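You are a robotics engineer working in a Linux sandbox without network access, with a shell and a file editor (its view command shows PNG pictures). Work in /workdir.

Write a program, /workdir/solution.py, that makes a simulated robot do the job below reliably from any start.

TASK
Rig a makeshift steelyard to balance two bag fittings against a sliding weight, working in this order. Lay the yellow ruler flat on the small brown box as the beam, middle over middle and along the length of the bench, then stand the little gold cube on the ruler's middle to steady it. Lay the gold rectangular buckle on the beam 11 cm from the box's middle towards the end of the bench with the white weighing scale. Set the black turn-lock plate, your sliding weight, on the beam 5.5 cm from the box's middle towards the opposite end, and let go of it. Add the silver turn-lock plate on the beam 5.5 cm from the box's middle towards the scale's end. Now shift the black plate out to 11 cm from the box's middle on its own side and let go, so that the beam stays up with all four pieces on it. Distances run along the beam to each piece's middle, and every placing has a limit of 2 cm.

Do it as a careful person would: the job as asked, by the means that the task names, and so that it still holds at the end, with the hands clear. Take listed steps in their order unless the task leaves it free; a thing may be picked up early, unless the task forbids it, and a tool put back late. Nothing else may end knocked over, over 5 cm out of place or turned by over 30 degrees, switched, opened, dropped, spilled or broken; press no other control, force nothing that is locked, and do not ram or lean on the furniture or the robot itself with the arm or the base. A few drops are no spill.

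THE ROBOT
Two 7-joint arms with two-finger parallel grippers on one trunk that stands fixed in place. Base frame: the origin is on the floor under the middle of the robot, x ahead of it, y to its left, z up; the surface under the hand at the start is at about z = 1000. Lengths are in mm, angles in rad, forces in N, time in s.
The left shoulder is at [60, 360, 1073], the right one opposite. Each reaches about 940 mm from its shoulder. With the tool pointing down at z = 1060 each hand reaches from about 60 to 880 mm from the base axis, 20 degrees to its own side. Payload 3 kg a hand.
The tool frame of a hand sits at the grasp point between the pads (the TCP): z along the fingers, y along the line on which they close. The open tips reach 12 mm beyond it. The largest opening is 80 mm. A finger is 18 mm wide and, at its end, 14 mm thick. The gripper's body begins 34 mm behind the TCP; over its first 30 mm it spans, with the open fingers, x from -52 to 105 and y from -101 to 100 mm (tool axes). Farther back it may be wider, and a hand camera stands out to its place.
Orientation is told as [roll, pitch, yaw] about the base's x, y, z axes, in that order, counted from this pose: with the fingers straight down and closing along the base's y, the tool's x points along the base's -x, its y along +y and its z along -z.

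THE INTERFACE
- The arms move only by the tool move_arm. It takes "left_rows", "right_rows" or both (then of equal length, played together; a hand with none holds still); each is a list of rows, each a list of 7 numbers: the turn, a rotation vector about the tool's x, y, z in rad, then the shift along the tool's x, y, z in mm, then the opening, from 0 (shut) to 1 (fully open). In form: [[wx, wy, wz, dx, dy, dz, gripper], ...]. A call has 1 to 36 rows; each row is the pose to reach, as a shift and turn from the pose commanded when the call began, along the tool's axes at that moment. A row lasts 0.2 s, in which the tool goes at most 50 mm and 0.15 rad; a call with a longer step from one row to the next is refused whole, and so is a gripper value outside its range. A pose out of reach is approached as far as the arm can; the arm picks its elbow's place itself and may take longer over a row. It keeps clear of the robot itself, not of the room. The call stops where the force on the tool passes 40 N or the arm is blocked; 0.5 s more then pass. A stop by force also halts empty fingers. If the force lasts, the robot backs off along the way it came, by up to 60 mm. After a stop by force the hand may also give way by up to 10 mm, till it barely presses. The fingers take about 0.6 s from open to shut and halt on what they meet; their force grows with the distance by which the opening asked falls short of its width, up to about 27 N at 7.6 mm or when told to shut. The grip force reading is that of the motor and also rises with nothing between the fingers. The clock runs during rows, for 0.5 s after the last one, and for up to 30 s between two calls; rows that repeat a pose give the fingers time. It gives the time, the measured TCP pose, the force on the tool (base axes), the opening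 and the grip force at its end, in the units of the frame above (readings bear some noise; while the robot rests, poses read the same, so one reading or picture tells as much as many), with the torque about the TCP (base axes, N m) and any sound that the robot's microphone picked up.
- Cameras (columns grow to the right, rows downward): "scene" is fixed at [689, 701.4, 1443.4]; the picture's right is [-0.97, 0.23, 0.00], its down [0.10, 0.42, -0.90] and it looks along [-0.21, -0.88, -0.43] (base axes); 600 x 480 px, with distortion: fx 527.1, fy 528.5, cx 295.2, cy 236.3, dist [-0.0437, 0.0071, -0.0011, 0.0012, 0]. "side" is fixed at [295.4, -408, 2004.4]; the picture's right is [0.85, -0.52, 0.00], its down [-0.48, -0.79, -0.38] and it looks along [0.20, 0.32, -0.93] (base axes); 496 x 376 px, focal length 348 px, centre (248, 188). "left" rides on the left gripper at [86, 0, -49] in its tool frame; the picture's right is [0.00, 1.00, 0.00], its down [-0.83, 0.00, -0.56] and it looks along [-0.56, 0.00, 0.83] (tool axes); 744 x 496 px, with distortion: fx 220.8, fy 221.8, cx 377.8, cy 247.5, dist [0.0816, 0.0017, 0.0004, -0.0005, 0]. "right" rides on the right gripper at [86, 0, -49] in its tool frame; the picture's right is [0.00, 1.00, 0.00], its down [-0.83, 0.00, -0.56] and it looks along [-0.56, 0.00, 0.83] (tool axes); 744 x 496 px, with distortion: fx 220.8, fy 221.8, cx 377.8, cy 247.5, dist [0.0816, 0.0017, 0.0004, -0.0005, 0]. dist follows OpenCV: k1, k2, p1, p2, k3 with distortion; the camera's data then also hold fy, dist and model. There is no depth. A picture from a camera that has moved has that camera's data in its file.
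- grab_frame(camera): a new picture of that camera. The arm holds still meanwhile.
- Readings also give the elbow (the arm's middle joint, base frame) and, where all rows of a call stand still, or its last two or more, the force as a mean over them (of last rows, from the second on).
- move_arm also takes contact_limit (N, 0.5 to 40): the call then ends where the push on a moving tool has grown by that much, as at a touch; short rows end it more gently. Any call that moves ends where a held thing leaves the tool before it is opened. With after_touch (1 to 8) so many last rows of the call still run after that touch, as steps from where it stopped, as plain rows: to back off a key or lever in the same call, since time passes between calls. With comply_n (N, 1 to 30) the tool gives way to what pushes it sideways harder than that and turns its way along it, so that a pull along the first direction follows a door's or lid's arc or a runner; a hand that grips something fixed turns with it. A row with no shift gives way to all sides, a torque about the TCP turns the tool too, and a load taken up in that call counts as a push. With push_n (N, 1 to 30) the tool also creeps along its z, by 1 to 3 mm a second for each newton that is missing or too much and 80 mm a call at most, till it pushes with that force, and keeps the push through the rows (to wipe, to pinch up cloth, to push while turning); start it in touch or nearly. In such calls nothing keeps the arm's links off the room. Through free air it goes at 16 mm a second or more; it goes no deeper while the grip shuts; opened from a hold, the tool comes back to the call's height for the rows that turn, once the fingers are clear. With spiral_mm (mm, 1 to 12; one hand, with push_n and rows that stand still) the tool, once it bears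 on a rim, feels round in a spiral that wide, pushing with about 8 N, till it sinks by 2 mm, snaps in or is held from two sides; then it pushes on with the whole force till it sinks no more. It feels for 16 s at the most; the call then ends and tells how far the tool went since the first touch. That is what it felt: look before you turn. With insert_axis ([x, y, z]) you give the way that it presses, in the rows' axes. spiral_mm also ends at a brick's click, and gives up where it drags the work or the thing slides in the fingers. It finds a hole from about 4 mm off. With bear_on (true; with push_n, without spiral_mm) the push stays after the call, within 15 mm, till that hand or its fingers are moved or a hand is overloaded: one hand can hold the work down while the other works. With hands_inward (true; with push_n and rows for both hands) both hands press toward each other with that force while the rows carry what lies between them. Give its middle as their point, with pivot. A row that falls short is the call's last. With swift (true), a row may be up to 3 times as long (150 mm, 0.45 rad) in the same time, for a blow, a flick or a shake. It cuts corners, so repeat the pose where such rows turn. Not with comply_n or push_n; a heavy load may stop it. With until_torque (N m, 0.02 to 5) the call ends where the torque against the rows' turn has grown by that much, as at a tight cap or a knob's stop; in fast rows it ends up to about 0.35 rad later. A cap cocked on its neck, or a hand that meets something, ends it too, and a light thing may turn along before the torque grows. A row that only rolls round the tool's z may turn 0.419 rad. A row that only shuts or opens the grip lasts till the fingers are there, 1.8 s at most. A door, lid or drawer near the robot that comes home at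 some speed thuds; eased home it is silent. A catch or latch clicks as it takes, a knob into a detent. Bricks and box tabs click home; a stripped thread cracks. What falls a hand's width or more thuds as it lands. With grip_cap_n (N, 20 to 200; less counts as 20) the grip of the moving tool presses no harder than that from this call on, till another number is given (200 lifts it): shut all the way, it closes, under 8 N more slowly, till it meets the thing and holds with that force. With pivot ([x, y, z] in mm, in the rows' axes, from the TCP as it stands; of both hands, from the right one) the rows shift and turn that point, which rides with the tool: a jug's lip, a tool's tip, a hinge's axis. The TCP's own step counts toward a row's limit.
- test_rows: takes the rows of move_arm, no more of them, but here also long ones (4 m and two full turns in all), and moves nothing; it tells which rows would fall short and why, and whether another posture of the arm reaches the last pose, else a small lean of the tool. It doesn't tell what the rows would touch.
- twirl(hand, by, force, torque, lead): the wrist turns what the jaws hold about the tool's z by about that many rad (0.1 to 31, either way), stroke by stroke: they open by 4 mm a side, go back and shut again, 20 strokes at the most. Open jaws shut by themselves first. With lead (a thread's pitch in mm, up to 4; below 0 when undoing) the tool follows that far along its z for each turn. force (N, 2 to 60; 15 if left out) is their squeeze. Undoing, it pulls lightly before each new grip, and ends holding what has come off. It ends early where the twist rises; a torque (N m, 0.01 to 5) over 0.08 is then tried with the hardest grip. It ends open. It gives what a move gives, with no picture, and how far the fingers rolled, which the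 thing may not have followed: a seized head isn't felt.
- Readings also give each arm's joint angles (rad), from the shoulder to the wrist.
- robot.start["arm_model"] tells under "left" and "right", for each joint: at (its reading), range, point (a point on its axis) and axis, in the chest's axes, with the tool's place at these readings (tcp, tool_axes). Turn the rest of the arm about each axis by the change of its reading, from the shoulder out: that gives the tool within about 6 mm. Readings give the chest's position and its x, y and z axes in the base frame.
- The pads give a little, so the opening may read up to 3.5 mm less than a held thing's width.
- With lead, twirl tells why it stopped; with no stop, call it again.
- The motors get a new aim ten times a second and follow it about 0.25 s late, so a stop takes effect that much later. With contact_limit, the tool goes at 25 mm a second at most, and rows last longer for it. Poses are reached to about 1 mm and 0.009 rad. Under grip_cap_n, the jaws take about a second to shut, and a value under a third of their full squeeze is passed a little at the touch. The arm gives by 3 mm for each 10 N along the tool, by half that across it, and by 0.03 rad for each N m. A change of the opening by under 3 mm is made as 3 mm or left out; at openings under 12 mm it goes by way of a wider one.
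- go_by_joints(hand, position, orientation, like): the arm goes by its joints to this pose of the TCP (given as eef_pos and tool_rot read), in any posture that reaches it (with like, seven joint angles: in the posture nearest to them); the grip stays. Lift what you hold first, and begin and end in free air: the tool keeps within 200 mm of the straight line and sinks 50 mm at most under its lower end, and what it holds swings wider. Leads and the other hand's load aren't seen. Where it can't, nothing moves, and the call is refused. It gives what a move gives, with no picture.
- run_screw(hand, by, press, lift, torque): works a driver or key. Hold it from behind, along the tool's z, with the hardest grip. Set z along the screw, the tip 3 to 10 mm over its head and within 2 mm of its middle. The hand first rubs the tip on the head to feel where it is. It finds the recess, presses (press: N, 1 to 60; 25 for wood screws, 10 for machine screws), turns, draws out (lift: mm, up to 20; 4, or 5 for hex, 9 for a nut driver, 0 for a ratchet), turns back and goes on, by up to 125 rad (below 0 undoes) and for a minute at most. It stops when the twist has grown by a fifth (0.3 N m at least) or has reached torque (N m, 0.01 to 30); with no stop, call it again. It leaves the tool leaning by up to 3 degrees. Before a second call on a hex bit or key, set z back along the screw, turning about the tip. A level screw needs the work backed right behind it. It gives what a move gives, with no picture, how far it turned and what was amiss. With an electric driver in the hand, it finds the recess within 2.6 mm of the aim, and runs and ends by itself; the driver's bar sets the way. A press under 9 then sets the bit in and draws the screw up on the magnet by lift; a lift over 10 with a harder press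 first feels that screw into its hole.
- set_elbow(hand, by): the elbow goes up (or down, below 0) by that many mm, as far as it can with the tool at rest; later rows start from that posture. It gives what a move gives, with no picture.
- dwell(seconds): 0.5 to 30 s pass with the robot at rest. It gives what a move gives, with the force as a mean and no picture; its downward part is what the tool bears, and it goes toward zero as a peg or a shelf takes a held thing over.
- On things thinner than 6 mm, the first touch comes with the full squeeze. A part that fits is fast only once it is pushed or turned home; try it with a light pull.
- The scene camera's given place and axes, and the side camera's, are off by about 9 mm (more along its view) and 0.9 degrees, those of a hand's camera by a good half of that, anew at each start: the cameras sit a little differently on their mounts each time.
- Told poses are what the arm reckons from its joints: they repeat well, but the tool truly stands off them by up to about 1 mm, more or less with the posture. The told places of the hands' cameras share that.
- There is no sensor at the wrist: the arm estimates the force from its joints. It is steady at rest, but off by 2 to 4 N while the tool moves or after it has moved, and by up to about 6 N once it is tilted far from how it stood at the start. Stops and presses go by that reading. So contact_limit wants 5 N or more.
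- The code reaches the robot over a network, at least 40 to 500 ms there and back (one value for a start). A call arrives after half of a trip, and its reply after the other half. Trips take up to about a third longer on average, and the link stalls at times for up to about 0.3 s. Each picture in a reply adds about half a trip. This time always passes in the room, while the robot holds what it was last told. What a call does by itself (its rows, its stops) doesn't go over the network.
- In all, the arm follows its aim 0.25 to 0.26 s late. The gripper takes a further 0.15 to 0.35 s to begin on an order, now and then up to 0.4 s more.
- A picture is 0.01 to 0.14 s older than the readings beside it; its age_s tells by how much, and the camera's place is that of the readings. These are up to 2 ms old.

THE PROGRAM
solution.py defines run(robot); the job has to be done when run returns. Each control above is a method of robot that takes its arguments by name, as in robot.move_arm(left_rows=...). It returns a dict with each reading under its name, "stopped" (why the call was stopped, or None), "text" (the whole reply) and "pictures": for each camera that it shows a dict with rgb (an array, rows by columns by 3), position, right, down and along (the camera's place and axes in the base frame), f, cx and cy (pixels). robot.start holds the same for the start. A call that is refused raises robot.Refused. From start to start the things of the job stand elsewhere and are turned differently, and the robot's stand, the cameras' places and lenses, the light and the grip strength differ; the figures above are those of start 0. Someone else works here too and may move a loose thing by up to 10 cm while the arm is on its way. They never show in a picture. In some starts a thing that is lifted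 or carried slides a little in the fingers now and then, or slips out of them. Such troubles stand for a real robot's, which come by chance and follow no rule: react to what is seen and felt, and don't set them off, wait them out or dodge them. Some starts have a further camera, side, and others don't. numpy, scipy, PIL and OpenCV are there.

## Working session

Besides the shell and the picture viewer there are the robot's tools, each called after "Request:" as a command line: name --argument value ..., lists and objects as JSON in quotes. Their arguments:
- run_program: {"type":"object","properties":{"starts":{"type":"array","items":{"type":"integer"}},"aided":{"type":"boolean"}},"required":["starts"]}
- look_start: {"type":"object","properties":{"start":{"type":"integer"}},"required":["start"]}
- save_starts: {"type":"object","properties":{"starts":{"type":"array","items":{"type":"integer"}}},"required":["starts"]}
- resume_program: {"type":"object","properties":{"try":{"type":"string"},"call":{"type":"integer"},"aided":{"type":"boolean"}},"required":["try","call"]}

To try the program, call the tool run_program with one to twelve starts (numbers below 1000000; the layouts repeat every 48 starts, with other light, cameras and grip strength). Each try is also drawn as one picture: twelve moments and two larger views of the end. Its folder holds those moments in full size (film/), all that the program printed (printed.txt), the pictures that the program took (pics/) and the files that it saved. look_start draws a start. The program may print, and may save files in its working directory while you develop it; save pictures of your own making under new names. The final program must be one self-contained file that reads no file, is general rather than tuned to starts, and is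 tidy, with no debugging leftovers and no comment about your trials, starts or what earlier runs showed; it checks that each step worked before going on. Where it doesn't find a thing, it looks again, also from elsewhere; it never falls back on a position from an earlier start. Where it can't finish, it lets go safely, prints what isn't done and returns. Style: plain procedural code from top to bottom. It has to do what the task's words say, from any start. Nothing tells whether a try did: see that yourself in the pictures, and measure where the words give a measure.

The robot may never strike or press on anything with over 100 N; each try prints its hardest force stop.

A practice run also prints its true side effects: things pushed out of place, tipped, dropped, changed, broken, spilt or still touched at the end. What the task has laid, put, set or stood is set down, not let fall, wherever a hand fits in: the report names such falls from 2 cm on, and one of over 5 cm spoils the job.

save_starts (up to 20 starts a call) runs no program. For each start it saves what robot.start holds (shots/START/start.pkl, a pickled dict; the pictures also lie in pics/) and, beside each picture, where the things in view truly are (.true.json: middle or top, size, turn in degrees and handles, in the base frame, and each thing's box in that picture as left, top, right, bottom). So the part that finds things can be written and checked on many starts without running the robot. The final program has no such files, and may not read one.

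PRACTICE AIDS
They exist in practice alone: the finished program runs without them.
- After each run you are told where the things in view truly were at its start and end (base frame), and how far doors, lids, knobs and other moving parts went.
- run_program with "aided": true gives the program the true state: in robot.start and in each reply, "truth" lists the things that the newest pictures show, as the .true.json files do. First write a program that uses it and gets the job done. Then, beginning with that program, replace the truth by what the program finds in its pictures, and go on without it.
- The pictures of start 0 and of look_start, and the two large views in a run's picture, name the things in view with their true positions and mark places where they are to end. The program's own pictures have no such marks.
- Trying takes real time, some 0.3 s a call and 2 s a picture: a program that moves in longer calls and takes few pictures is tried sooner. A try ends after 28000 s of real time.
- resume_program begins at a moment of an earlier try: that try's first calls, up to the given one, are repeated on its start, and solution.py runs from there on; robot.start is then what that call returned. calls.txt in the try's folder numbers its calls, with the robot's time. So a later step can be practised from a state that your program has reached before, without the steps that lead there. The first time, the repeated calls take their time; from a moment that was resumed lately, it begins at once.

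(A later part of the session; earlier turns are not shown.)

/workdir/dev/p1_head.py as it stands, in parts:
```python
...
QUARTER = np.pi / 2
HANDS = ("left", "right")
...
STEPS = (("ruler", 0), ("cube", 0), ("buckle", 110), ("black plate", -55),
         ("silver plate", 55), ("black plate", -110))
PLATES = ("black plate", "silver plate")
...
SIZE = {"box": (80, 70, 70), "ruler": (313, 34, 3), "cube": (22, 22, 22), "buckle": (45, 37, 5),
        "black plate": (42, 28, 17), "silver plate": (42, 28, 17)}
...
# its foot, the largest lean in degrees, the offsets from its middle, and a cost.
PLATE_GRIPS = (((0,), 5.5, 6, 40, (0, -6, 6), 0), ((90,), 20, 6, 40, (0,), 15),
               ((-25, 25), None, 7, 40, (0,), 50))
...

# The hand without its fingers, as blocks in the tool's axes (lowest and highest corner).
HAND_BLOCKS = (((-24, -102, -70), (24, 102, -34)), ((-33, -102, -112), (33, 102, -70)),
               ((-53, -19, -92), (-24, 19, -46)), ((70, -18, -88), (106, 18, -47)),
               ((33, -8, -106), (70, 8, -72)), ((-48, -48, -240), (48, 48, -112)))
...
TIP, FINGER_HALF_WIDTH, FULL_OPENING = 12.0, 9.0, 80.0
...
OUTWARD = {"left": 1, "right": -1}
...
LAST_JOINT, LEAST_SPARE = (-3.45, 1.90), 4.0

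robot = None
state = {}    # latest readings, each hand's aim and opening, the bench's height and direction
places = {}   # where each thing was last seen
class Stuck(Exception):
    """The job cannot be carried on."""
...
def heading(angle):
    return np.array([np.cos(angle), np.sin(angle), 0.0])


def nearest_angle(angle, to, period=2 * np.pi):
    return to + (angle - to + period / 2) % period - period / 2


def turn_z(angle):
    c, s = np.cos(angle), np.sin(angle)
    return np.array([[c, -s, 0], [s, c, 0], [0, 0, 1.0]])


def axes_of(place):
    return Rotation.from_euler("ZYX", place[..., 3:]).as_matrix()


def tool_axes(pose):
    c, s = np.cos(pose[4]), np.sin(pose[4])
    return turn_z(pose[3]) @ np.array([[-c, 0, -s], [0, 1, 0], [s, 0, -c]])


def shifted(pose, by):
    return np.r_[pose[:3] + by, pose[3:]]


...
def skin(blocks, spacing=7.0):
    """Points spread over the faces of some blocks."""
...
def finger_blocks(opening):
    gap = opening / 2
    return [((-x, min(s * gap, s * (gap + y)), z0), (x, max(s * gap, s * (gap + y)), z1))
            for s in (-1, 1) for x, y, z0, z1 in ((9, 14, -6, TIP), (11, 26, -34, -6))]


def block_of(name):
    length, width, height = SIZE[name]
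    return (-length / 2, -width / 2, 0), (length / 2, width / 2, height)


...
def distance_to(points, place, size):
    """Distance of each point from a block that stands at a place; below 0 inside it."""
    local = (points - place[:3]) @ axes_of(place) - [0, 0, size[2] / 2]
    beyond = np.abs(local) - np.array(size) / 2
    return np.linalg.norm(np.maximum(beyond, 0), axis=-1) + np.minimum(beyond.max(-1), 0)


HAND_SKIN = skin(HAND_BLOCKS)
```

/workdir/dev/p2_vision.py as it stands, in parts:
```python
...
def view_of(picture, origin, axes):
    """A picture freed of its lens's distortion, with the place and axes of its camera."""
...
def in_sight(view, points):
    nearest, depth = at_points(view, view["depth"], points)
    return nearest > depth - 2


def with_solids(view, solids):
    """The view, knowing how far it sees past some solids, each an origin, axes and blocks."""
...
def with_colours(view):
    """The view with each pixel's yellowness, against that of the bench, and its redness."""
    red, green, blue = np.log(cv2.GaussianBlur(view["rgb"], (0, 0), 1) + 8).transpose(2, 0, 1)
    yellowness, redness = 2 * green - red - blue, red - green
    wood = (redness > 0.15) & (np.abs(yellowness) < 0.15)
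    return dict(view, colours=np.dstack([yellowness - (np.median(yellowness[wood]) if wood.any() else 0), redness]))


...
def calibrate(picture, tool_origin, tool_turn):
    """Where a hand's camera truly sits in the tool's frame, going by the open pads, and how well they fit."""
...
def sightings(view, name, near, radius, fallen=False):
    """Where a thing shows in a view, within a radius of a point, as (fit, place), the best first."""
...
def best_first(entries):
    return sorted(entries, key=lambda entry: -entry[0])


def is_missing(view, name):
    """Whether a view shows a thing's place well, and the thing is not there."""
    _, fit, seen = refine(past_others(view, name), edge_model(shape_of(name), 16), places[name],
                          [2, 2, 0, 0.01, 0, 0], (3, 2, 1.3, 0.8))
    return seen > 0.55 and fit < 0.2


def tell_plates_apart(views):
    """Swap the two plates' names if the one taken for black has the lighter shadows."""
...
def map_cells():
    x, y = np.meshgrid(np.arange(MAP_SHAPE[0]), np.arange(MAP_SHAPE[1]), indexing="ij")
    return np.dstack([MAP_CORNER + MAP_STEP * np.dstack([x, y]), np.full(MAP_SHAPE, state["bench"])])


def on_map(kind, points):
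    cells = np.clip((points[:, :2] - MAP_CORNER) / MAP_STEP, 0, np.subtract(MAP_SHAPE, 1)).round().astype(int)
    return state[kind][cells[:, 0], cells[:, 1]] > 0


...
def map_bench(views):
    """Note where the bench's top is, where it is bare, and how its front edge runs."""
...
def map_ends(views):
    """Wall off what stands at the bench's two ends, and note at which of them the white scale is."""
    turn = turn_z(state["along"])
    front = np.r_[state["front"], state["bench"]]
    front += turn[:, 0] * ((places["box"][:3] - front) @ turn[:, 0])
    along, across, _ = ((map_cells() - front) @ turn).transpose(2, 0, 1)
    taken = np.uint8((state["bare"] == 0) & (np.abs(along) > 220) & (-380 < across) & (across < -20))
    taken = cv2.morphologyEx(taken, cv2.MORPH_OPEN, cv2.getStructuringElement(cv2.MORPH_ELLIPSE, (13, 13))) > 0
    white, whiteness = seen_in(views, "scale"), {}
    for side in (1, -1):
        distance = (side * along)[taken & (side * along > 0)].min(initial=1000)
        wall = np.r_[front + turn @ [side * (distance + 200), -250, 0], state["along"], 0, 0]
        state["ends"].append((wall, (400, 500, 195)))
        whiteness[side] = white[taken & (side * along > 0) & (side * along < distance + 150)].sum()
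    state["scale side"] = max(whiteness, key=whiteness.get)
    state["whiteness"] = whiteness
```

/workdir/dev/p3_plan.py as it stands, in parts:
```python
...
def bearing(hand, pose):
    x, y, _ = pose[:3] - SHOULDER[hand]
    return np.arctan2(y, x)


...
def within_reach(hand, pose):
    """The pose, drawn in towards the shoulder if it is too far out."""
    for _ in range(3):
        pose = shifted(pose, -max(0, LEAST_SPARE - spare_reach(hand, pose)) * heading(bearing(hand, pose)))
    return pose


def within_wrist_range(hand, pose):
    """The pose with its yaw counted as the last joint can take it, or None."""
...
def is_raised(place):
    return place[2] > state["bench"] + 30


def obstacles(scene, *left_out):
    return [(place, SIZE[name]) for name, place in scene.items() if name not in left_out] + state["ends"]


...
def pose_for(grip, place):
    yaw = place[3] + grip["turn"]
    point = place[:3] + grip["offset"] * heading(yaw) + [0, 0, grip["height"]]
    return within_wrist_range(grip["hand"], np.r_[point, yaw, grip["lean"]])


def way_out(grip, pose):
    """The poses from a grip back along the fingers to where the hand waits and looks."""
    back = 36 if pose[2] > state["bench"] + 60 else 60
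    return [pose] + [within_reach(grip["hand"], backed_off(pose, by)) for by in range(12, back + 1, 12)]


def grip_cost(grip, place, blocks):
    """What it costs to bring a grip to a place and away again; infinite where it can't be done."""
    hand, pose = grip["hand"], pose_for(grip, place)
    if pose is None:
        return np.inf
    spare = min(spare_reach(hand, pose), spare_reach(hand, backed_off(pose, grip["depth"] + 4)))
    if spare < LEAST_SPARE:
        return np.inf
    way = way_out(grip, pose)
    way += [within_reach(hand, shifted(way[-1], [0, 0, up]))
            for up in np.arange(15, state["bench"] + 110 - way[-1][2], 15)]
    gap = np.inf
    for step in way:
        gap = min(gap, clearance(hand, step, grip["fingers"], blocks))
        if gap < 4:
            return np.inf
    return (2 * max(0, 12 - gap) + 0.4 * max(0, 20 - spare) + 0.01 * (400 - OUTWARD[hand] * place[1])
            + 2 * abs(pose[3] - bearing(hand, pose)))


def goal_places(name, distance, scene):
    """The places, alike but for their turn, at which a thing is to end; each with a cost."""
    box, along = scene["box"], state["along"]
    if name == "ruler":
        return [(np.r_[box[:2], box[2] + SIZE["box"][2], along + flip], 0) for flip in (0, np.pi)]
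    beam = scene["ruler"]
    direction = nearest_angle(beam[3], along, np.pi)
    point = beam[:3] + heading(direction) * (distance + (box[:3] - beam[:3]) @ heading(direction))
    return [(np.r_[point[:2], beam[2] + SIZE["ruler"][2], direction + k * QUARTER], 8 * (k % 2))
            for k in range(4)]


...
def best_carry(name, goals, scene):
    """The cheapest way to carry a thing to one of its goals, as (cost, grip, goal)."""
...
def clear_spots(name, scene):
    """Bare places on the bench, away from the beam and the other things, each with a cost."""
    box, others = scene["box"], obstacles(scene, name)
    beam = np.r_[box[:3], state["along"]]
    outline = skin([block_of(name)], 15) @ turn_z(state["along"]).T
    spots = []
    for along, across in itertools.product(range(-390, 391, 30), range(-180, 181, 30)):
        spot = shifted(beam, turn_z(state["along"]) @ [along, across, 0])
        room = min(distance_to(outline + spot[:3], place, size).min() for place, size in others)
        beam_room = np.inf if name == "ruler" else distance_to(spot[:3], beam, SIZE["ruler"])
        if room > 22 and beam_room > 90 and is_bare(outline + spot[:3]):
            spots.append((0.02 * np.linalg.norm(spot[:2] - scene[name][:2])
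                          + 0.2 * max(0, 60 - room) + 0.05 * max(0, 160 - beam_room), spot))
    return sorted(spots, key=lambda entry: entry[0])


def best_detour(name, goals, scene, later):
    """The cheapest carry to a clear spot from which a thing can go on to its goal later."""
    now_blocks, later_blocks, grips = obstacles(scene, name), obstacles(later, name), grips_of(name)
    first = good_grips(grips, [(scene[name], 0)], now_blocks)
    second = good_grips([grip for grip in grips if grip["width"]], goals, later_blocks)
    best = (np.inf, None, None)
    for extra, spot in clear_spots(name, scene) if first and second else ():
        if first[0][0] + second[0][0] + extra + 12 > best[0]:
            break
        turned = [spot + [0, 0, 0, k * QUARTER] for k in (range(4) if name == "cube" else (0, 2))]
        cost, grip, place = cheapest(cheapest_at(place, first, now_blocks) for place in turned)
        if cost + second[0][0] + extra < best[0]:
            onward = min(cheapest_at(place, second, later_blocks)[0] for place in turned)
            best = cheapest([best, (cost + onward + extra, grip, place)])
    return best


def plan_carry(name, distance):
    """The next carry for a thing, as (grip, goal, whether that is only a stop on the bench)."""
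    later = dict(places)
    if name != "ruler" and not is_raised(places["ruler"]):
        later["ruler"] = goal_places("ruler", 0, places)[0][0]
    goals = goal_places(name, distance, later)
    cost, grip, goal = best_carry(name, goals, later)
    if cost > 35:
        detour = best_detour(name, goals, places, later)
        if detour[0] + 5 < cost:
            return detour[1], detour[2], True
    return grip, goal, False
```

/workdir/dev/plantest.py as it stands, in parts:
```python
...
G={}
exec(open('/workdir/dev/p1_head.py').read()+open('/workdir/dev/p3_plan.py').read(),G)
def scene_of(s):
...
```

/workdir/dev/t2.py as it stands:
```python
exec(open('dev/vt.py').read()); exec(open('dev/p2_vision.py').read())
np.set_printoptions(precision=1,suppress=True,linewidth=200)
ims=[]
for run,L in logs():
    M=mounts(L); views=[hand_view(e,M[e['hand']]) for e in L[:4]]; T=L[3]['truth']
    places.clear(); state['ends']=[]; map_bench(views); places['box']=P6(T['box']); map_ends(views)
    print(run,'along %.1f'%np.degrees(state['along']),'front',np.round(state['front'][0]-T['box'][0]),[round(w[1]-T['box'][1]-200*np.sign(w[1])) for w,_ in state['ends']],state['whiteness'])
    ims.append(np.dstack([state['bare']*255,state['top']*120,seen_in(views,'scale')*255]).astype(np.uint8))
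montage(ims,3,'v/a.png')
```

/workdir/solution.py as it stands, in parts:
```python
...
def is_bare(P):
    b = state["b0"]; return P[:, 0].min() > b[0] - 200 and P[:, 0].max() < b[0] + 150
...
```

View /workdir/v/a.png

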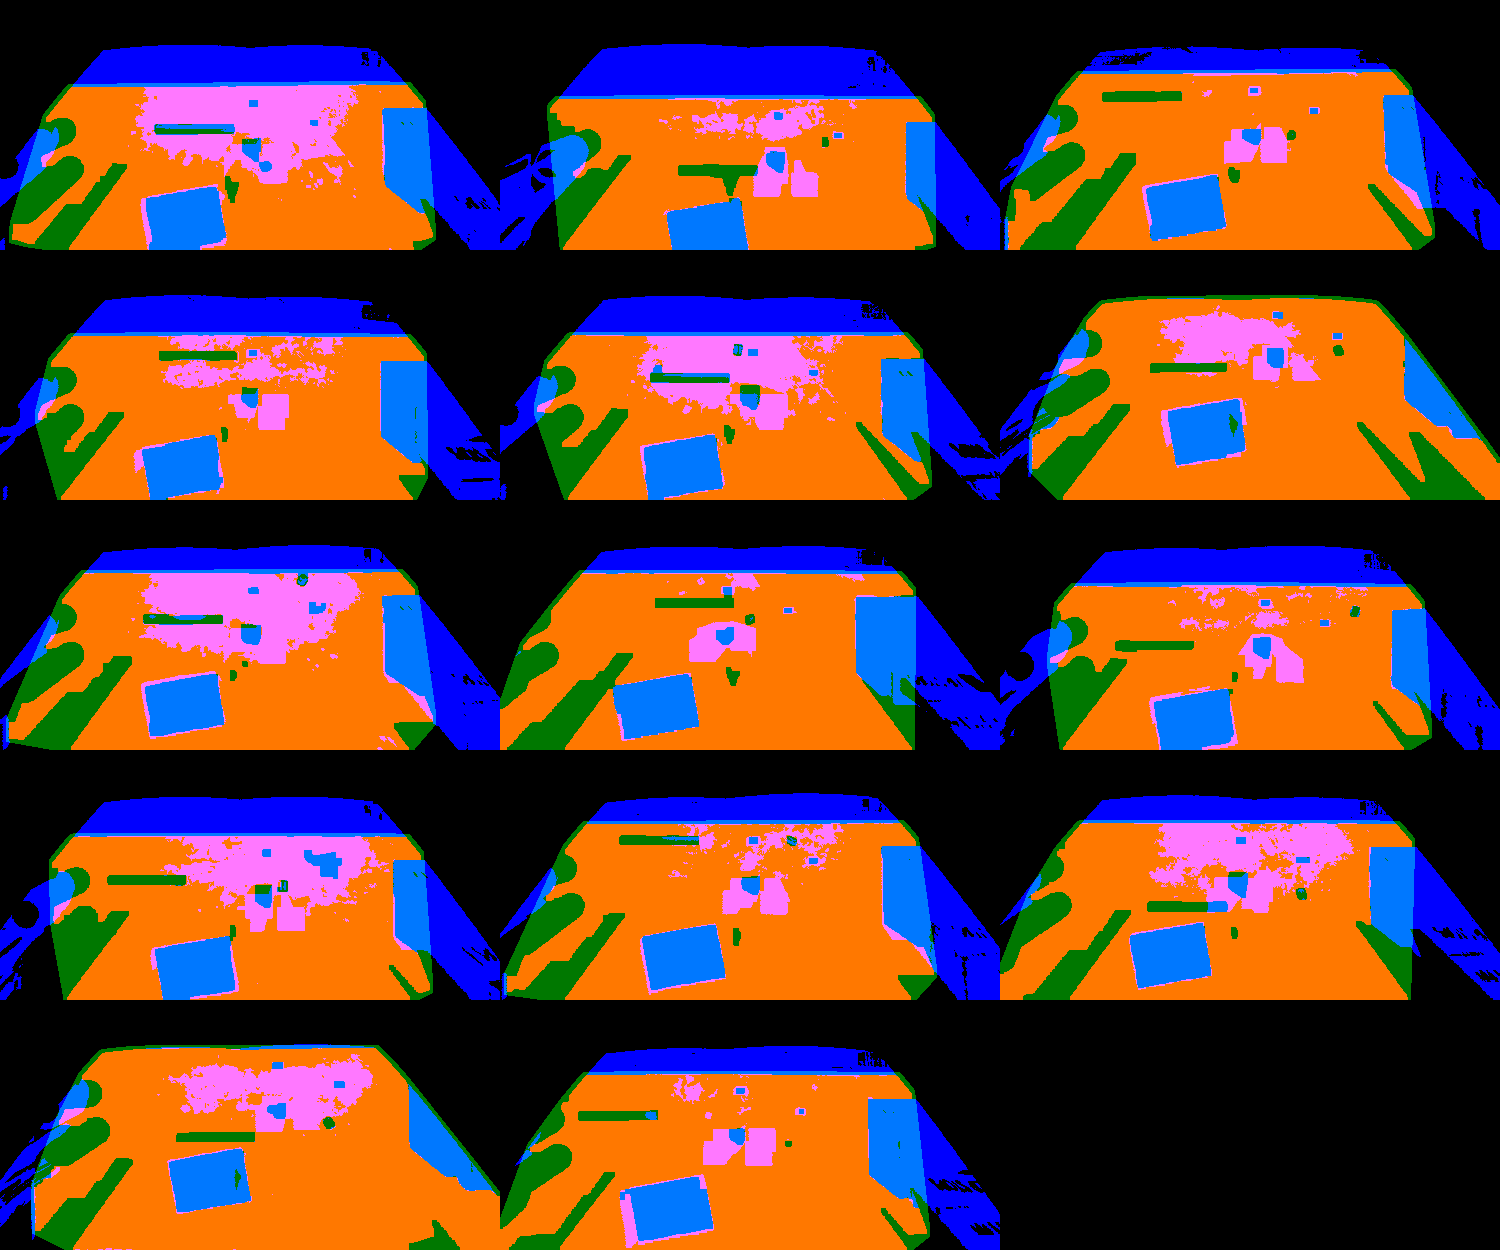

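```bash
cd /workdir && python - <<'EOF'
s=open('/workdir/dev/p2_vision.py').read()
s=s.replace('''    taken = np.uint8((state["bare"] == 0) & (np.abs(along) > 220) & (-380 < across) & (across < -20))
    taken = cv2.morphologyEx(taken, cv2.MORPH_OPEN, cv2.getStructuringElement(cv2.MORPH_ELLIPSE, (13, 13))) > 0
''','''    outlines = cv2.findContours(state["bare"], cv2.RETR_EXTERNAL, cv2.CHAIN_APPROX_SIMPLE)[0]
    taken = ((cv2.drawContours(state["bare"].copy(), outlines, -1, 1, cv2.FILLED) == 0)
             & np.any([in_sight(view, map_cells()) for view in views], 0)
             & (np.abs(along) > 220) & (-350 < across) & (across < -20))
    taken = cv2.morphologyEx(np.uint8(taken), cv2.MORPH_OPEN, cv2.getStructuringElement(cv2.MORPH_ELLIPSE, (17, 17))) > 0
''')
open('/workdir/dev/p2_vision.py','w').write(s)

s=open('/workdir/dev/p1_head.py').read()
a=s.index("PLATE_GRIPS ="); b=s.index("# The hand without")
s=s[:a]+'''PLATE_GRIPS = (((0,), 5.5, 7, 45, (0, -6, 6), 0), ((90,), 20, 7, 45, (0,), 15),
               ((-25, 25, -50, 50), None, 9, 45, (0,), 50))
GRIPS = {"ruler": (((0,), 33, 0, 15, (0, -20, 20, -40, 40, -60, 60, -80, 80, -100, 100), 0),),
         "cube": (((0, 90), 22, 4, 45, (0, -6, 6), 0), ((0, 90), 22, 13, 45, (0, -6, 6), 15),
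                  ((22, 45, 68, 112, 135, 158), None, 12, 45, (0,), 50)),
         "buckle": (((0,), 36, 0, 45, (0, -10, 10), 0), ((90,), 44, 0, 45, (0, -8, 8), 3),
                    ((22, 45, 68, 112, 135, 158), None, 0, 40, (0,), 50)),
         "black plate": PLATE_GRIPS, "silver plate": PLATE_GRIPS}

'''+s[b:]
s=s.replace('''
robot = None''','''
# Where the left hand waits, and from where else it looks over the bench; the right hand mirrors it.
LOOKOUTS = ((400, 400, 1260, 0, 0.15), (640, 370, 1250, 0, 0.1), (640, 100, 1230, 0, 0.1))

robot = None''')
open('/workdir/dev/p1_head.py','w').write(s)

s=open('/workdir/dev/p3_plan.py').read()
s=s.replace('''    yaw = place[3] + grip["turn"]
    point = place[:3] + grip["offset"] * heading(yaw) + [0, 0, grip["height"]]
    return within_wrist_range(grip["hand"], np.r_[point, yaw, grip["lean"]])
''','''    point = place[:3] + axes_of(place) @ (grip["offset"] * heading(grip["turn"]) + [0, 0, grip["height"]])
    lean = grip["lean"] + place[4] * np.cos(grip["turn"])
    return within_wrist_range(grip["hand"], np.r_[point, place[3] + grip["turn"], lean])
''')
s=s.replace("np.r_[box[:2], box[2] + SIZE[\"box\"][2], along + flip]","np.r_[box[:2], box[2] + SIZE[\"box\"][2], along + flip, 0, 0]")
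s=s.replace("(distance + (box[:3] - beam[:3]) @ heading(direction))","(state[\"scale side\"] * distance + (box[:3] - beam[:3]) @ heading(direction))")
s=s.replace("direction + k * QUARTER], 8 * (k % 2))","direction + k * QUARTER, 0, 0], 8 * (k % 2))")
s=s.replace('beam = np.r_[box[:3], state["along"]]','beam = np.r_[box[:3], state["along"], 0, 0]')
s=s.replace('is_bare(outline + spot[:3])','on_map("bare", outline + spot[:3]).all()')
s=s.replace("spot + [0, 0, 0, k * QUARTER]","spot + [0, 0, 0, k * QUARTER, 0, 0]")
a=s.index("def plan_carry")
s=s[:a]+'''def plan_carry(name, distance, beam_laid):
    """The next carry for a thing, as (grip, goal, whether that is only a stop on the bench)."""
    later = dict(places)
    if name != "ruler" and not beam_laid:
        later["ruler"] = goal_places("ruler", 0, places)[0][0]
    goals = goal_places(name, distance, later)
    cost, grip, goal = best_carry(name, goals, later)
    in_the_way = name != "ruler" and not beam_laid and (
        is_raised(places[name]) or distance_to(places[name][:3], places["ruler"], SIZE["ruler"]) < 20)
    if cost > 35 or in_the_way:
        detour = best_detour(name, goals, places, later)
        if detour[0] + 5 < cost or in_the_way:
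            return detour[1], detour[2], True
    return grip, goal, False
'''
open('/workdir/dev/p3_plan.py','w').write(s)
EOF
cat > dev/p4_move.py <<'EOF'


# ---------------------------------------------------------------- moving

def reading(hand, what):
    return np.array(state["reply"][f"{hand}_{what}"], float)


def measured_pose(hand):
    point, (_, lean, yaw) = reading(hand, "eef_pos"), reading(hand, "tool_rot")
    rough_yaw = bearing(hand, point) + OUTWARD[hand] * reading(hand, "joint angles")[6]
    return np.r_[point, nearest_angle(yaw, rough_yaw), lean]


def measured_axes(hand):
    return Rotation.from_euler("xyz", reading(hand, "tool_rot")).as_matrix() @ np.diag([-1.0, 1, -1])


def move_through(hand, poses, **options):
    """One call of the arm, a row for each pose. Tells whether it ran to its end."""
    aim, axes = state["aim"][hand], state["axes"][hand]
    rows = [[*Rotation.from_matrix(axes.T @ tool_axes(pose)).as_rotvec(), *((pose[:3] - aim[:3]) @ axes),
             state["opening"][hand] / FULL_OPENING] for pose in poses]
    state["reply"] = robot.move_arm(**{f"{hand}_rows": np.array(rows).tolist()}, **options)
    state["aim"][hand], state["axes"][hand] = poses[-1], tool_axes(poses[-1])
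    return not state["reply"]["stopped"]


def is_at_aim(hand, within):
    miss = measured_pose(hand) - state["aim"][hand]
    return np.linalg.norm(miss[:3]) < within and np.abs(miss[3:]).max() < within / 100


def follow(hand, way, step, **options):
    """Take the tool through some poses, so many mm a row. Tells whether it came to the last."""
    poses = [state["aim"][hand]]
    for end in way:
        start = poses[-1]
        count = max(1, np.linalg.norm(end[:3] - start[:3]) / step, np.abs(end[3:] - start[3:]).sum() / 0.12)
        poses += list(np.linspace(start, end, int(np.ceil(count)) + 1)[1:])
    for first in range(1, len(poses), 30):
        part = poses[first:first + 30]
        going = move_through(hand, part, **options)
        for _ in range(2):
            if going and not is_at_aim(hand, 2):
                going = move_through(hand, part[-1:] * 3, **options)
        if not going or not is_at_aim(hand, 4):
            if not going or not is_at_aim(hand, 30):
                state["aim"][hand], state["axes"][hand] = measured_pose(hand), measured_axes(hand)
            return False
    return True


def set_fingers(hand, opening):
    state["opening"][hand] = opening
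    follow(hand, [state["aim"][hand]] * 2, 1)


def feel_along(hand, way, step):
    """Follow a way gently, and give up where the tool twice meets something at one spot."""
    for _ in range(4):
        before = state["aim"][hand]
        ahead = np.argmin([np.linalg.norm(pose[:3] - before[:3]) for pose in way])
        if follow(hand, way[min(ahead + 1, len(way) - 1):], step, contact_limit=6):
            return True
        if np.linalg.norm(state["aim"][hand][:3] - before[:3]) < 1.5 or has_slipped():
            break
    return False


def has_slipped():
    return "left the tool" in (state["reply"]["stopped"] or "")


def safe_height(pose, held=None):
    """The height at which the hand, and what it holds, passes over the bench and all on it."""
    points = np.vstack([OPEN_HAND_SKIN, held["skin"]] if held else [OPEN_HAND_SKIN]) @ tool_axes(pose).T
    height = state["bench"] + (30 if held else 100) - points[:, 2].min()
    for place, size in obstacles(places, held and held["name"]):
        top = place[2] + size[2] + size[0] / 2 * abs(np.sin(place[4]))
        level = (points + pose[:3]) * [1, 1, 0] + [0, 0, place[2]]
        over = points[distance_to(level, place * [1, 1, 1, 1, 0, 0], size) < 15, 2]
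        height = max(height, top + 10 - over.min(initial=np.inf))
    return height


def travel(hand, goal, held=None, via=None):
    """Go to a pose over everything in the way; low with a load, well up without one."""
    start = state["aim"][hand]
    corners = np.array([start, goal] if via is None else [start, np.r_[via[:2], goal[2:]], goal])
    legs = np.maximum(np.linalg.norm(np.diff(corners[:, :2], axis=0), axis=1) / 24,
                      np.abs(np.diff(corners[:, 3:], axis=0)).sum(1) / 0.11)
    if legs.sum() < 0.5:
        return follow(hand, [goal], 20)
    way = np.vstack([start] + [np.linspace(a, b, int(leg) + 2)[1:] for a, b, leg in zip(corners, corners[1:], legs)])
    if held:
        way[:, 2] = min(start[2], goal[2])
    needed = np.array([max(safe_height(pose, held), safe_height(within_reach(hand, shifted(pose, [0, 0, 60])), held))
                       for pose in way])
    apart = np.abs(np.subtract.outer(np.arange(len(way)), np.arange(len(way))))
    way[:, 2] = np.maximum(way[:, 2], (needed - 20 * np.maximum(apart - 1, 0)).max(1))
    return follow(hand, [within_reach(hand, pose) for pose in way] + [goal], 32 if held else 45)


def lookout(hand, number):
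    return np.multiply(LOOKOUTS[number], [1, OUTWARD[hand], 1, 1, 1])


def park(hand):
    state["opening"][hand] = FULL_OPENING
    for _ in range(2):
        if np.abs(state["aim"][hand] - lookout(hand, 0)).max() > 0.1:
            travel(hand, lookout(hand, 0))


def bring(hand, pose, opening=FULL_OPENING):
    """Take an empty hand to a pose, with the other one out of the way."""
    park(HANDS[hand == "left"])
    state["opening"][hand], state["hand"] = opening, hand
    return travel(hand, pose)
EOF
sed -i 's/^HAND_SKIN = skin(HAND_BLOCKS)$/HAND_SKIN = skin(HAND_BLOCKS)\nOPEN_HAND_SKIN = np.vstack([HAND_SKIN, skin(finger_blocks(FULL_OPENING))])/' dev/p1_head.py
cat > dev/p5_job.py <<'EOF'


# ---------------------------------------------------------------- looking

def look(hand):
    """A view from a hand's camera. Open fingers also tell how that camera sits on its mount."""
    picture = robot.grab_frame(camera=hand)["pictures"][hand]
    origin, axes, opening = reading(hand, "eef_pos"), measured_axes(hand), float(reading(hand, "width"))
    mounts = state["mounts"][hand]
    if not mounts or opening > FULL_OPENING - 1 and len(mounts) < 4:
        mounts.append(calibrate(picture, origin, axes))
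    _, offset, turn = best_first(mounts)[0]
    view = view_of(picture, origin + axes @ offset, axes @ turn)
    own_blocks = np.array(finger_blocks(opening) + [HAND_BLOCKS[0]]) + [[-1.5, -1.5, -1.5], [1.5, 1.5, -1]]
    return with_colours(with_solids(view, [(origin, axes, own_blocks)]))


def look_at(point, yaw, height):
    """A view of a point with the tool at this yaw and height over it, by a hand that gets there; or None."""
    for hand in sorted(HANDS, key=lambda hand: hand != state["hand"]):
        wanted = np.r_[point[:3] - 25 * heading(yaw) + [0, 0, height], yaw, 0]
        wanted[2] = max(wanted[2], safe_height(wanted) + 20)
        pose = within_wrist_range(hand, within_reach(hand, wanted))
        if pose is None or OUTWARD[hand] * pose[1] < -220:
            continue
        if np.linalg.norm(pose[:3] - wanted[:3]) < 40 or OUTWARD[hand] * pose[1] >= 0:
            bring(hand, pose)
            return look(hand)
    return None


def locate(view, name, near, radius, fallen=False):
    """Note a thing's place if a view shows it near a point. Tells whether it does."""
    found = sightings(view, name, near, radius, fallen) if view else []
    if found:
        places[name] = found[0][1]
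    return bool(found)


def middle_of(view):
    """The point of the bench at the middle of a view."""
    return view["origin"] + view["axes"][:, 2] * (state["bench"] - view["origin"][2]) / view["axes"][2, 2]


def find(name, near):
    """Look for a thing from one side after another, first around a point and then all over the bench."""
    front = state["along"] - QUARTER
    around = [(near[:2], turn, 200) for turn in (0, 1.3, -1.3, 2.4, -2.4)]
    all_over = [((x, y), 0, 230) for y in (-450, -150, 150, 400) for x in (500, 750)]
    for point, turn, height in around + all_over:
        point = np.r_[point, state["bench"]]
        if locate(look_at(point, front + turn, height), name, point, 280, True):
            rough = places[name]
            side = nearest_angle(rough[3] + QUARTER, front, np.pi) if name == "ruler" else front + turn
            if locate(look_at(rough, side, 150 if name == "ruler" else 120), name, rough, 130, True):
                return
    raise Stuck(f"the {name} was not found")


def survey():
    """Map the bench, and find the box, the ruler and the four pieces."""
    views = []
    for hand, number in itertools.product(HANDS, range(len(LOOKOUTS))):
        bring(hand, lookout(hand, number))
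        views.append(look(hand))
    map_bench(views)
    for name in SIZE:
        found = best_first((fit - np.linalg.norm(place[:3] - view["origin"]) / 1500, place)
                           for view in views for fit, place in sightings(view, name, middle_of(view), 330))
        if found:
            places[name] = found[0][1]
        else:
            find(name, places.get("box", middle_of(views[-1])))
        if name == "box":
            map_ends(views)
    tell_plates_apart(views)


def stays_put(hand, name, slack):
    """Look at a thing from where the hand is, and note its place. Tells whether it has not been moved."""
    view, before = look(hand), places[name]
    if not locate(view, name, before, 130):
        return None if not is_missing(view, name) else False
    moved = places[name] - before
    if name == "ruler" and abs(moved[:3] @ heading(before[3])) < 20:
        # Seen along its length, the ruler's ends tell less than they did from the side.
        moved[:3] -= heading(before[3]) * (moved[:3] @ heading(before[3]))
    moved[3] = nearest_angle(moved[3], 0, QUARTER if name == "cube" else np.pi)
    places[name] = before + moved
    return np.linalg.norm(moved[:3]) < slack and abs(moved[3]) < 0.2


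def inspect_beam():
    """Look at the box from the front, and note where it is and what lies on it."""
    view = look_at(shifted(places["box"], [0, 0, SIZE["box"][2]]), state["along"] - QUARTER, 85)
    expected = ["box"] + [name for name in SIZE if is_raised(places[name])]
    for name in [name for name in expected if not locate(view, name, places[name], 60)]:
        find(name, places[name])


# ---------------------------------------------------------------- carrying

def is_held(grip):
    width = reading(grip["hand"], "width")
    return not has_slipped() and (abs(width - grip["width"]) < 3 if grip["width"] else width > 3)


def pick_up(grip, just_seen):
    """Take a thing with a grip and lift it clear. Tells whether the fingers closed on it."""
    name, hand = grip["name"], grip["hand"]
    if not bring(hand, way_out(grip, pose_for(grip, places[name]))[-1], grip["opening"]):
        return False
    if not (stays_put(hand, name, 15) or just_seen):
        return False
    place = places[name]
    if grip_cost(grip, place, obstacles(places, name), 2) == np.inf:
        return False
    pose, *back = way_out(grip, pose_for(grip, place))
    down = follow(hand, back[-1:], 10) and feel_along(hand, back[::-1] + [shifted(pose, [0, 0, 0 if grip["lift"] else 3])], 5)
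    if down and not grip["lift"]:
        feel_along(hand, [shifted(pose, [0, 0, -5])], 1)
        down = state["aim"][hand][2] < pose[2] + 2.5
    if down and (just_seen or stays_put(hand, name, 8) is not False):
        places[name] = place
        set_fingers(hand, max(0, (grip["width"] or 0) - 5))
        if is_held(grip):
            pose = state["aim"][hand]
            points = skin([block_of(name)]) @ axes_of(place).T + place[:3]
            state["held"] = dict(grip, skin=(points - pose[:3]) @ tool_axes(pose), origin=place,
                                 height=grip["height"] + pose[2] - pose_for(grip, place)[2])
            return True
    set_fingers(hand, grip["opening"])
    follow(hand, back, 12)
    return False


def set_down(goal):
    """Carry the thing in the hand to a place and let go of it there. Tells whether that worked."""
    held = state["held"]
    name, hand = held["name"], held["hand"]
    pose, *back = way_out(held, pose_for(held, goal))
    via = None
    if is_raised(goal) and is_raised(places[name]):
        back = back[:1]
    elif is_raised(goal):
        across = heading(state["along"] + QUARTER)
        via = pose[:3] + across * np.clip((places[name] - goal)[:3] @ across, -100, 100) if abs((places[name] - goal)[:3] @ across) > 100 else pose[:3] + across * 100 * (1 if (places[name] - goal)[:3] @ across > -40 else -1)
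    if not travel(hand, back[-1], held, via) or not is_held(held):
        return False
    on_box = name == "ruler" and is_raised(goal)
    places[name] = shifted(goal, back[-1][:3] - pose[:3])
    if on_box and stays_put(hand, "box", 8) is False:
        return False
    feel_along(hand, back[::-1] + [shifted(pose, [0, 0, 1.2])], 3)
    places[name] = shifted(goal, state["aim"][hand][:3] - pose[:3])
    if not is_held(held):
        return False
    if state["aim"][hand][2] > pose[2] + 8 or on_box and stays_put(hand, "box", 8) is False:
        follow(hand, back, 12)
        return False
    set_fingers(hand, held["opening"])
    state["held"], places[name] = None, goal
    follow(hand, way_out(held, pose)[1:], 10)
    return True


def carry(grip, goal, just_seen):
    """Move a thing to a place; where that fails, put it back or find where it fell. Tells whether it was taken."""
    name, hand = grip["name"], grip["hand"]
    if not pick_up(grip, just_seen):
        return False
    origin = places[name]
    back = way_out(grip, state["aim"][hand])[1:]
    follow(hand, back[:1] if is_raised(goal) and is_raised(origin) else back, 12)
    state["fallen"].discard(name)
    if is_held(grip) and set_down(goal):
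        return True
    if is_held(grip) and set_down(origin * [1, 1, 1, 1, 0, 0]):
        find("box", places["box"])
        return True
    if is_held(grip):
        raise Stuck(f"the {name} could not be set down")
    state["held"] = None
    state["fallen"].add(name)
    near = state["aim"][hand]
    places[name] = np.r_[near[:2], state["bench"], origin[3], 0, 0]
    set_fingers(hand, grip["opening"])
    follow(hand, way_out(grip, near)[1:], 12)
    find(name, near)
    return True


def let_go():
    """Lower what is still held until it rests on something, and open the fingers."""
    held = state["held"]
    if held:
        hand, pose = held["hand"], state["aim"][held["hand"]]
        feel_along(hand, [np.r_[pose[:2], state["bench"] + held["height"], pose[3:]]], 3)
        set_fingers(hand, held["opening"])
        follow(hand, way_out(held, state["aim"][hand])[1:], 10)


# ---------------------------------------------------------------- the job

def is_in_place(name, distance):
    goal = goal_places(name, distance, places)[0][0]
    along, across, up = (places[name][:3] - goal[:3]) @ turn_z(state["along"])
    square = name != "ruler" or abs(nearest_angle(places[name][3] - goal[3], 0, np.pi)) < 0.08
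    return (abs(along) < 11 and abs(across) < 9 and abs(up) < 2 and square and not places[name][4:].any()
            and name not in state["fallen"])


def open_steps():
    """The steps still to do. The black plate's first place only counts till the silver plate is on."""
    if not is_in_place(*STEPS[0]):
        return list(STEPS)
    steps = STEPS[:3] + STEPS[4:] if is_in_place(*STEPS[4]) else STEPS
    return [step for step in steps if not is_in_place(*step)]


def next_carry(name, distance):
    """The carry that serves a step. Before the ruler is laid, pieces that it would shut in are moved."""
    if name == "ruler":
        for piece, piece_distance in STEPS[4:0:-1]:
            grip, goal, is_stop = plan_carry(piece, piece_distance, False)
            if is_stop and grip:
                return grip, goal
    return plan_carry(name, distance, name != "ruler")[:2]


def rig_steelyard():
    survey()
    just_seen = None
    for _ in range(30):
        steps = open_steps()
        if not steps:
            return
        grip, goal = next_carry(*steps[0])
        name = grip["name"] if grip else steps[0][0]
        if grip and carry(grip, goal, name == just_seen):
            just_seen = None
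            if is_raised(places["ruler"]):
                inspect_beam()
        elif grip or name != just_seen:
            before = places[name]
            find(name, before)
            just_seen = name if np.linalg.norm(places[name][:3] - before[:3]) < 8 else None
        else:
            raise Stuck(f"neither hand can get at the {name}")
    raise Stuck("too many carries went wrong")


def run(the_robot):
    global robot
    robot = the_robot
    places.clear()
    state.update(reply=robot.start, bench=1000.0, along=QUARTER, ends=[], held=None, fallen=set(), hand="left",
                 opening=dict.fromkeys(HANDS, FULL_OPENING), mounts={hand: [] for hand in HANDS})
    state.update(aim={hand: measured_pose(hand) for hand in HANDS}, axes={hand: measured_axes(hand) for hand in HANDS})
    try:
        rig_steelyard()
        print("Done: the beam is up with all four pieces in their places.")
    except (Stuck, robot.Refused) as reason:
        let_go()
        steps = open_steps() if len(places) == len(SIZE) else STEPS
        print(f"Not finished, as {reason}. Not done:", ", ".join(f"{name} at {distance} mm" for name, distance in steps))
    for hand in HANDS:
        park(hand)
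EOF
python - <<'EOF'
s=open('/workdir/dev/p3_plan.py').read()
s=s.replace("def grip_cost(grip, place, blocks):","def grip_cost(grip, place, blocks, least_gap=4):").replace("if gap < 4:","if gap < least_gap:").replace("    if spare < LEAST_SPARE:\n        return np.inf","    if spare < least_gap:\n        return np.inf")
open('/workdir/dev/p3_plan.py','w').write(s)
s=open('/workdir/dev/p5_job.py').read()
import re
a=s.index("        via = pose[:3] + across * np.clip"); b=s.index("\n",a)
s=s[:a]+"        via = pose[:3] + across * (100 if (places[name] - goal)[:3] @ across > -40 else -100)"+s[b:]
open('/workdir/dev/p5_job.py','w').write(s)
EOF
cat > dev/p9_debug.py <<'EOF'


# ================================================================ DEV ONLY
import pickle, time, traceback
LOG, _T = [], {}
def _say(*a): print('%6.1f' % state['reply']['time'], *a, file=open('dbg.txt', 'a'))
def _note(r):
    m = {'ruler': 'ruler', 'small brown box': 'box', 'letter die': 'cube', 'buckle': 'buckle'}; pl = iter(PLATES)
    for t in r.get("truth") or []:
        n = m.get(t['name']) or (next(pl) if t['name'] == 'turn-lock plate' else None)
        if n: _T[n] = np.array([*t['centre'][:2], t['foot_top_z'][0], np.radians(t['yaw']), t['tilt'], t['centre'][2]])
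def _p(n):
    if n not in places: return n + ' ?'
    p = places[n]; s = '%s (%d %d %d y%d' % (n, *p[:3].round(), np.degrees(p[3])) + (' p%d r%d)' % tuple(np.degrees(p[4:])) if p[4:].any() else ')')
    if n in _T:
        t = _T[n]; e = p[:3] - t[:3]; a = np.degrees(nearest_angle(p[3] - t[3], 0, QUARTER if n == 'cube' else np.pi))
        s += ' err %d %d %d a%d' % (*e.round(), round(a)) + (' TILT %d' % t[4] if t[4] > 2 else '') + (' BIG' if np.abs(e).max() > 6 or abs(a) > 8 else '')
    return s
class _Robot:
    def __init__(self, r): self.r, self.start, self.Refused = r, r.start, r.Refused
    def move_arm(self, **k):
        r = self.r.move_arm(**k); _note(r)
        if r['stopped'] and not k.get('contact_limit') or 'left the tool' in (r['stopped'] or ''): _say('   STOP', r['stopped'][:90])
        return r
    def grab_frame(self, camera):
        r = self.r.grab_frame(camera=camera); _note(r); p = dict(r['pictures'][camera]); p['rgb'] = cv2.imencode('.png', p['rgb'])[1]
        LOG.append(dict(tag=[f.name for f in traceback.extract_stack() if f.name in ('survey', 'find', 'pick_up', 'set_down', 'inspect_beam')], hand=camera, pic=p, truth=dict(_T), places=dict(places), pose=measured_pose(camera), axes=measured_axes(camera), width=float(reading(camera, 'width')), time=state['reply']['time']))
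        return r
def _wrap(fname, after, before=None):
    f = globals()[fname]
    def g(*a, **k):
        if before: before(*a, **k)
        t0 = time.time(); r = f(*a, **k); state['dt'] = time.time() - t0
        if after: after(r, *a, **k)
        return r
    globals()[fname] = g
def _g(g): return '%s %s turn %d lean %d off %d lift %d' % (g['name'], g['hand'], np.degrees(g['turn']), round(np.degrees(g['lean'])), g['offset'], g['lift'])
_wrap('sightings', lambda r, *a, **k: state.update(fit=r[0][0] if r else 0))
_wrap('survey', lambda r: _say('survey %.0fs' % state['dt'], '; '.join(map(_p, SIZE)), 'along %.1f' % np.degrees(state['along']), [round(w[1] - places['box'][1] - 200 * np.sign(w[1])) for w, _ in state['ends']], [int(w) for w in state['whiteness'].values()], [np.round([m[0] for m in ms], 2) for ms in state['mounts'].values()]))
_wrap('locate', lambda r, v, n, *a, **k: _say('     #%d see' % (len(LOG) - 1), _p(n) if r else n + ' NONE', 'fit %.2f' % state['fit'], '%.1fs' % state['dt']))
_wrap('stays_put', lambda r, h, n, s: r or _say('   stays_put', n, r))
_wrap('find', None, lambda n, near: _say('  FIND', n, near[:3].round(), 'true', _T.get(n, np.zeros(6)).round(1)))
_wrap('next_carry', lambda r, n, d: _say('PLAN %.0fs' % state['dt'], n, d, '->', _g(r[0]) if r[0] else None, r[1][:4].round(1) if r[0] else ''))
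_wrap('pick_up', lambda r, g, j: _say('  pick', r, 'w %.1f' % reading(g['hand'], 'width'), 'h %.1f' % (state['held']['height'] - g['height']) if r else '', _p(g['name'])))
_wrap('set_down', lambda r, goal: _say('  set', r))
_wrap('set_fingers', None, lambda h, o: state['held'] and _say('   release', _p(state['held']['name']), 'ruler tilt', _T.get('ruler', [0] * 5)[4]))
_wrap('travel', lambda r, h, goal, *a, **k: r or _say('   TRAVEL SHORT', h, measured_pose(h).round(2), goal.round(2)))
_run = run
def run(r):
    try: _run(_Robot(r))
    finally:
        _say('END', '; '.join(map(_p, SIZE)))
        pickle.dump(dict(log=LOG, state={k: v for k, v in state.items() if k not in ('reply', 'held')}), open('log2.pkl', 'wb'))
EOF
cat > build.sh <<'EOF'
#!/bin/sh
cd /workdir; cat dev/p1_head.py dev/p2_vision.py dev/p3_plan.py dev/p4_move.py dev/p5_job.py > dev/clean.py
if [ "$1" = clean ]; then cp dev/clean.py solution.py; else cat dev/clean.py dev/p9_debug.py > solution.py; fi
python -c "import solution" && wc -l solution.py
EOF
chmod +x build.sh && ./build.sh && python dev/t2.py
```

```text
1071 solution.py
005_start3 along 90.5 front -230.0 [533, -673] {1: np.uint64(2347), -1: np.uint64(277)}
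005_start36 along 90.0 front -224.0 [524, -700] {1: np.uint64(2378), -1: np.uint64(908)}
006_start0 along 90.4 front -230.0 [533, -664] {1: np.uint64(2290), -1: np.uint64(236)}
006_start1 along 89.8 front -222.0 [523, -668] {1: np.uint64(2382), -1: np.uint64(234)}
006_start10 along 90.0 front -226.0 [524, -672] {1: np.uint64(2379), -1: np.uint64(256)}
006_start11 along 89.7 front -220.0 [516, -668] {1: np.uint64(779), -1: np.uint64(409)}
006_start12 along 90.0 front -228.0 [532, -668] {1: np.uint64(2363), -1: np.uint64(186)}
006_start2 along 89.8 front -225.0 [520, -672] {1: np.uint64(2373), -1: np.uint64(0)}
006_start4 along 90.0 front -226.0 [518, -682] {1: np.uint64(2398), -1: np.uint64(435)}
006_start5 along 90.0 front -226.0 [522, -666] {1: np.uint64(2277), -1: np.uint64(403)}
006_start6 along 90.0 front -224.0 [528, -668] {1: np.uint64(2412), -1: np.uint64(144)}
006_start7 along 90.0 front -228.0 [526, -670] {1: np.uint64(2320), -1: np.uint64(0)}
006_start8 along 90.0 front -224.0 [536, -664] {1: np.uint64(944), -1: np.uint64(396)}
006_start9 along 90.0 front -220.0 [522, -670] {1: np.uint64(2342), -1: np.uint64(0)}
```

Request:
run_program --starts '[1,6]' --aided true

```text
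start 1: the program ran to its end; ended at 251 s after 105 calls; force stops 0; side effects: none; picture: runs/007_start1/film.png
truly, at the start (base frame, mm): ruler middle [572.0, -208.0, 1001.0], turned -90.0 degrees; small brown box middle [720.0, 0.0, 1035.0], turned -90.0 degrees; letter die middle [735.0, -414.0, 1011.0], turned -40.0 degrees; buckle middle [559.0, 202.0, 1002.0], turned -134.0 degrees; turn-lock plate middle [640.0, 250.0, 1008.0], turned -90.0 degrees; turn-lock plate middle [560.0, 10.0, 1008.0], turned -90.0 degrees; counting scale tare key middle [603.0, 538.0, 1050.0], slid to -0.0 (shut 0.0, open 2.0); sample key middle [603.0, 566.0, 1050.0], slid to -0.0 (shut 0.0, open 2.0); eyelet box middle [785.0, 650.0, 1170.0], turned -87.0 degrees; zip stop box middle [785.0, 650.0, 1126.0], turned -93.0 degrees
truly, at the end (base frame, mm): ruler middle [721.0, -3.0, 1071.0], turned -91.0 degrees; small brown box middle [720.0, 0.0, 1035.0], turned -90.0 degrees; letter die middle [723.0, 0.0, 1084.0], turned -1.0 degrees; buckle middle [721.0, 110.0, 1075.0], turned -91.0 degrees; turn-lock plate middle [723.0, -112.0, 1081.0], turned -91.0 degrees; turn-lock plate middle [725.0, 55.0, 1081.0], turned -91.0 degrees; counting scale tare key middle [603.0, 538.0, 1050.0], slid to -0.0 (shut 0.0, open 2.0)
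truly, parts that move: counting scale tare key slides from 0 (shut) to 2 (open) mm: -0 at the start, -0 to -0 on the way, -0 at the end; sample key slides from 0 (shut) to 2 (open) mm: -0 at the start, -0 to -0 on the way, -0 at the end; counting scale pan slides from -2 (shut) to 12 (open) mm: 0.5 at the start, 0.5 to 0.5 on the way, 0.5 at the end
Done: the beam is up with all four pieces in their places.

start 6: the program ran to its end; ended at 310 s after 148 calls; force stops 0; side effects: none; picture: runs/007_start6/film.png
truly, at the start (base frame, mm): ruler middle [508.0, -364.0, 1001.0], turned -90.0 degrees; small brown box middle [670.0, 0.0, 1035.0], turned -90.0 degrees; letter die middle [728.0, -313.0, 1011.0], turned -41.0 degrees; buckle middle [513.0, 162.0, 1002.0], turned 63.0 degrees; turn-lock plate middle [590.0, 250.0, 1008.0], turned -90.0 degrees; turn-lock plate middle [510.0, 10.0, 1008.0], turned -90.0 degrees; counting scale tare key middle [553.0, 538.0, 1050.0], slid to -0.0 (shut 0.0, open 2.0); sample key middle [553.0, 566.0, 1050.0], slid to -0.0 (shut 0.0, open 2.0)
truly, at the end (base frame, mm): ruler middle [672.0, -2.0, 1071.0], turned 90.0 degrees; small brown box middle [670.0, 0.0, 1035.0], turned -90.0 degrees; letter die middle [674.0, 0.0, 1084.0], turned -1.0 degrees; buckle middle [675.0, 110.0, 1075.0], turned 89.0 degrees; turn-lock plate middle [673.0, -112.0, 1081.0], turned -90.0 degrees; turn-lock plate middle [670.0, 56.0, 1081.0], turned -92.0 degrees; counting scale pan middle [708.0, 670.0, 1099.0], slid to 0.5 (shut -2.0, open 12.0)
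truly, parts that move: counting scale tare key slides from 0 (shut) to 2 (open) mm: -0 at the start, -0 to -0 on the way, -0 at the end; sample key slides from 0 (shut) to 2 (open) mm: -0 at the start, -0 to -0 on the way, -0 at the end; counting scale pan slides from -2 (shut) to 12 (open) mm: 0.5 at the start, 0.5 to 0.5 on the way, 0.5 at the end
Done: the beam is up with all four pieces in their places.
```

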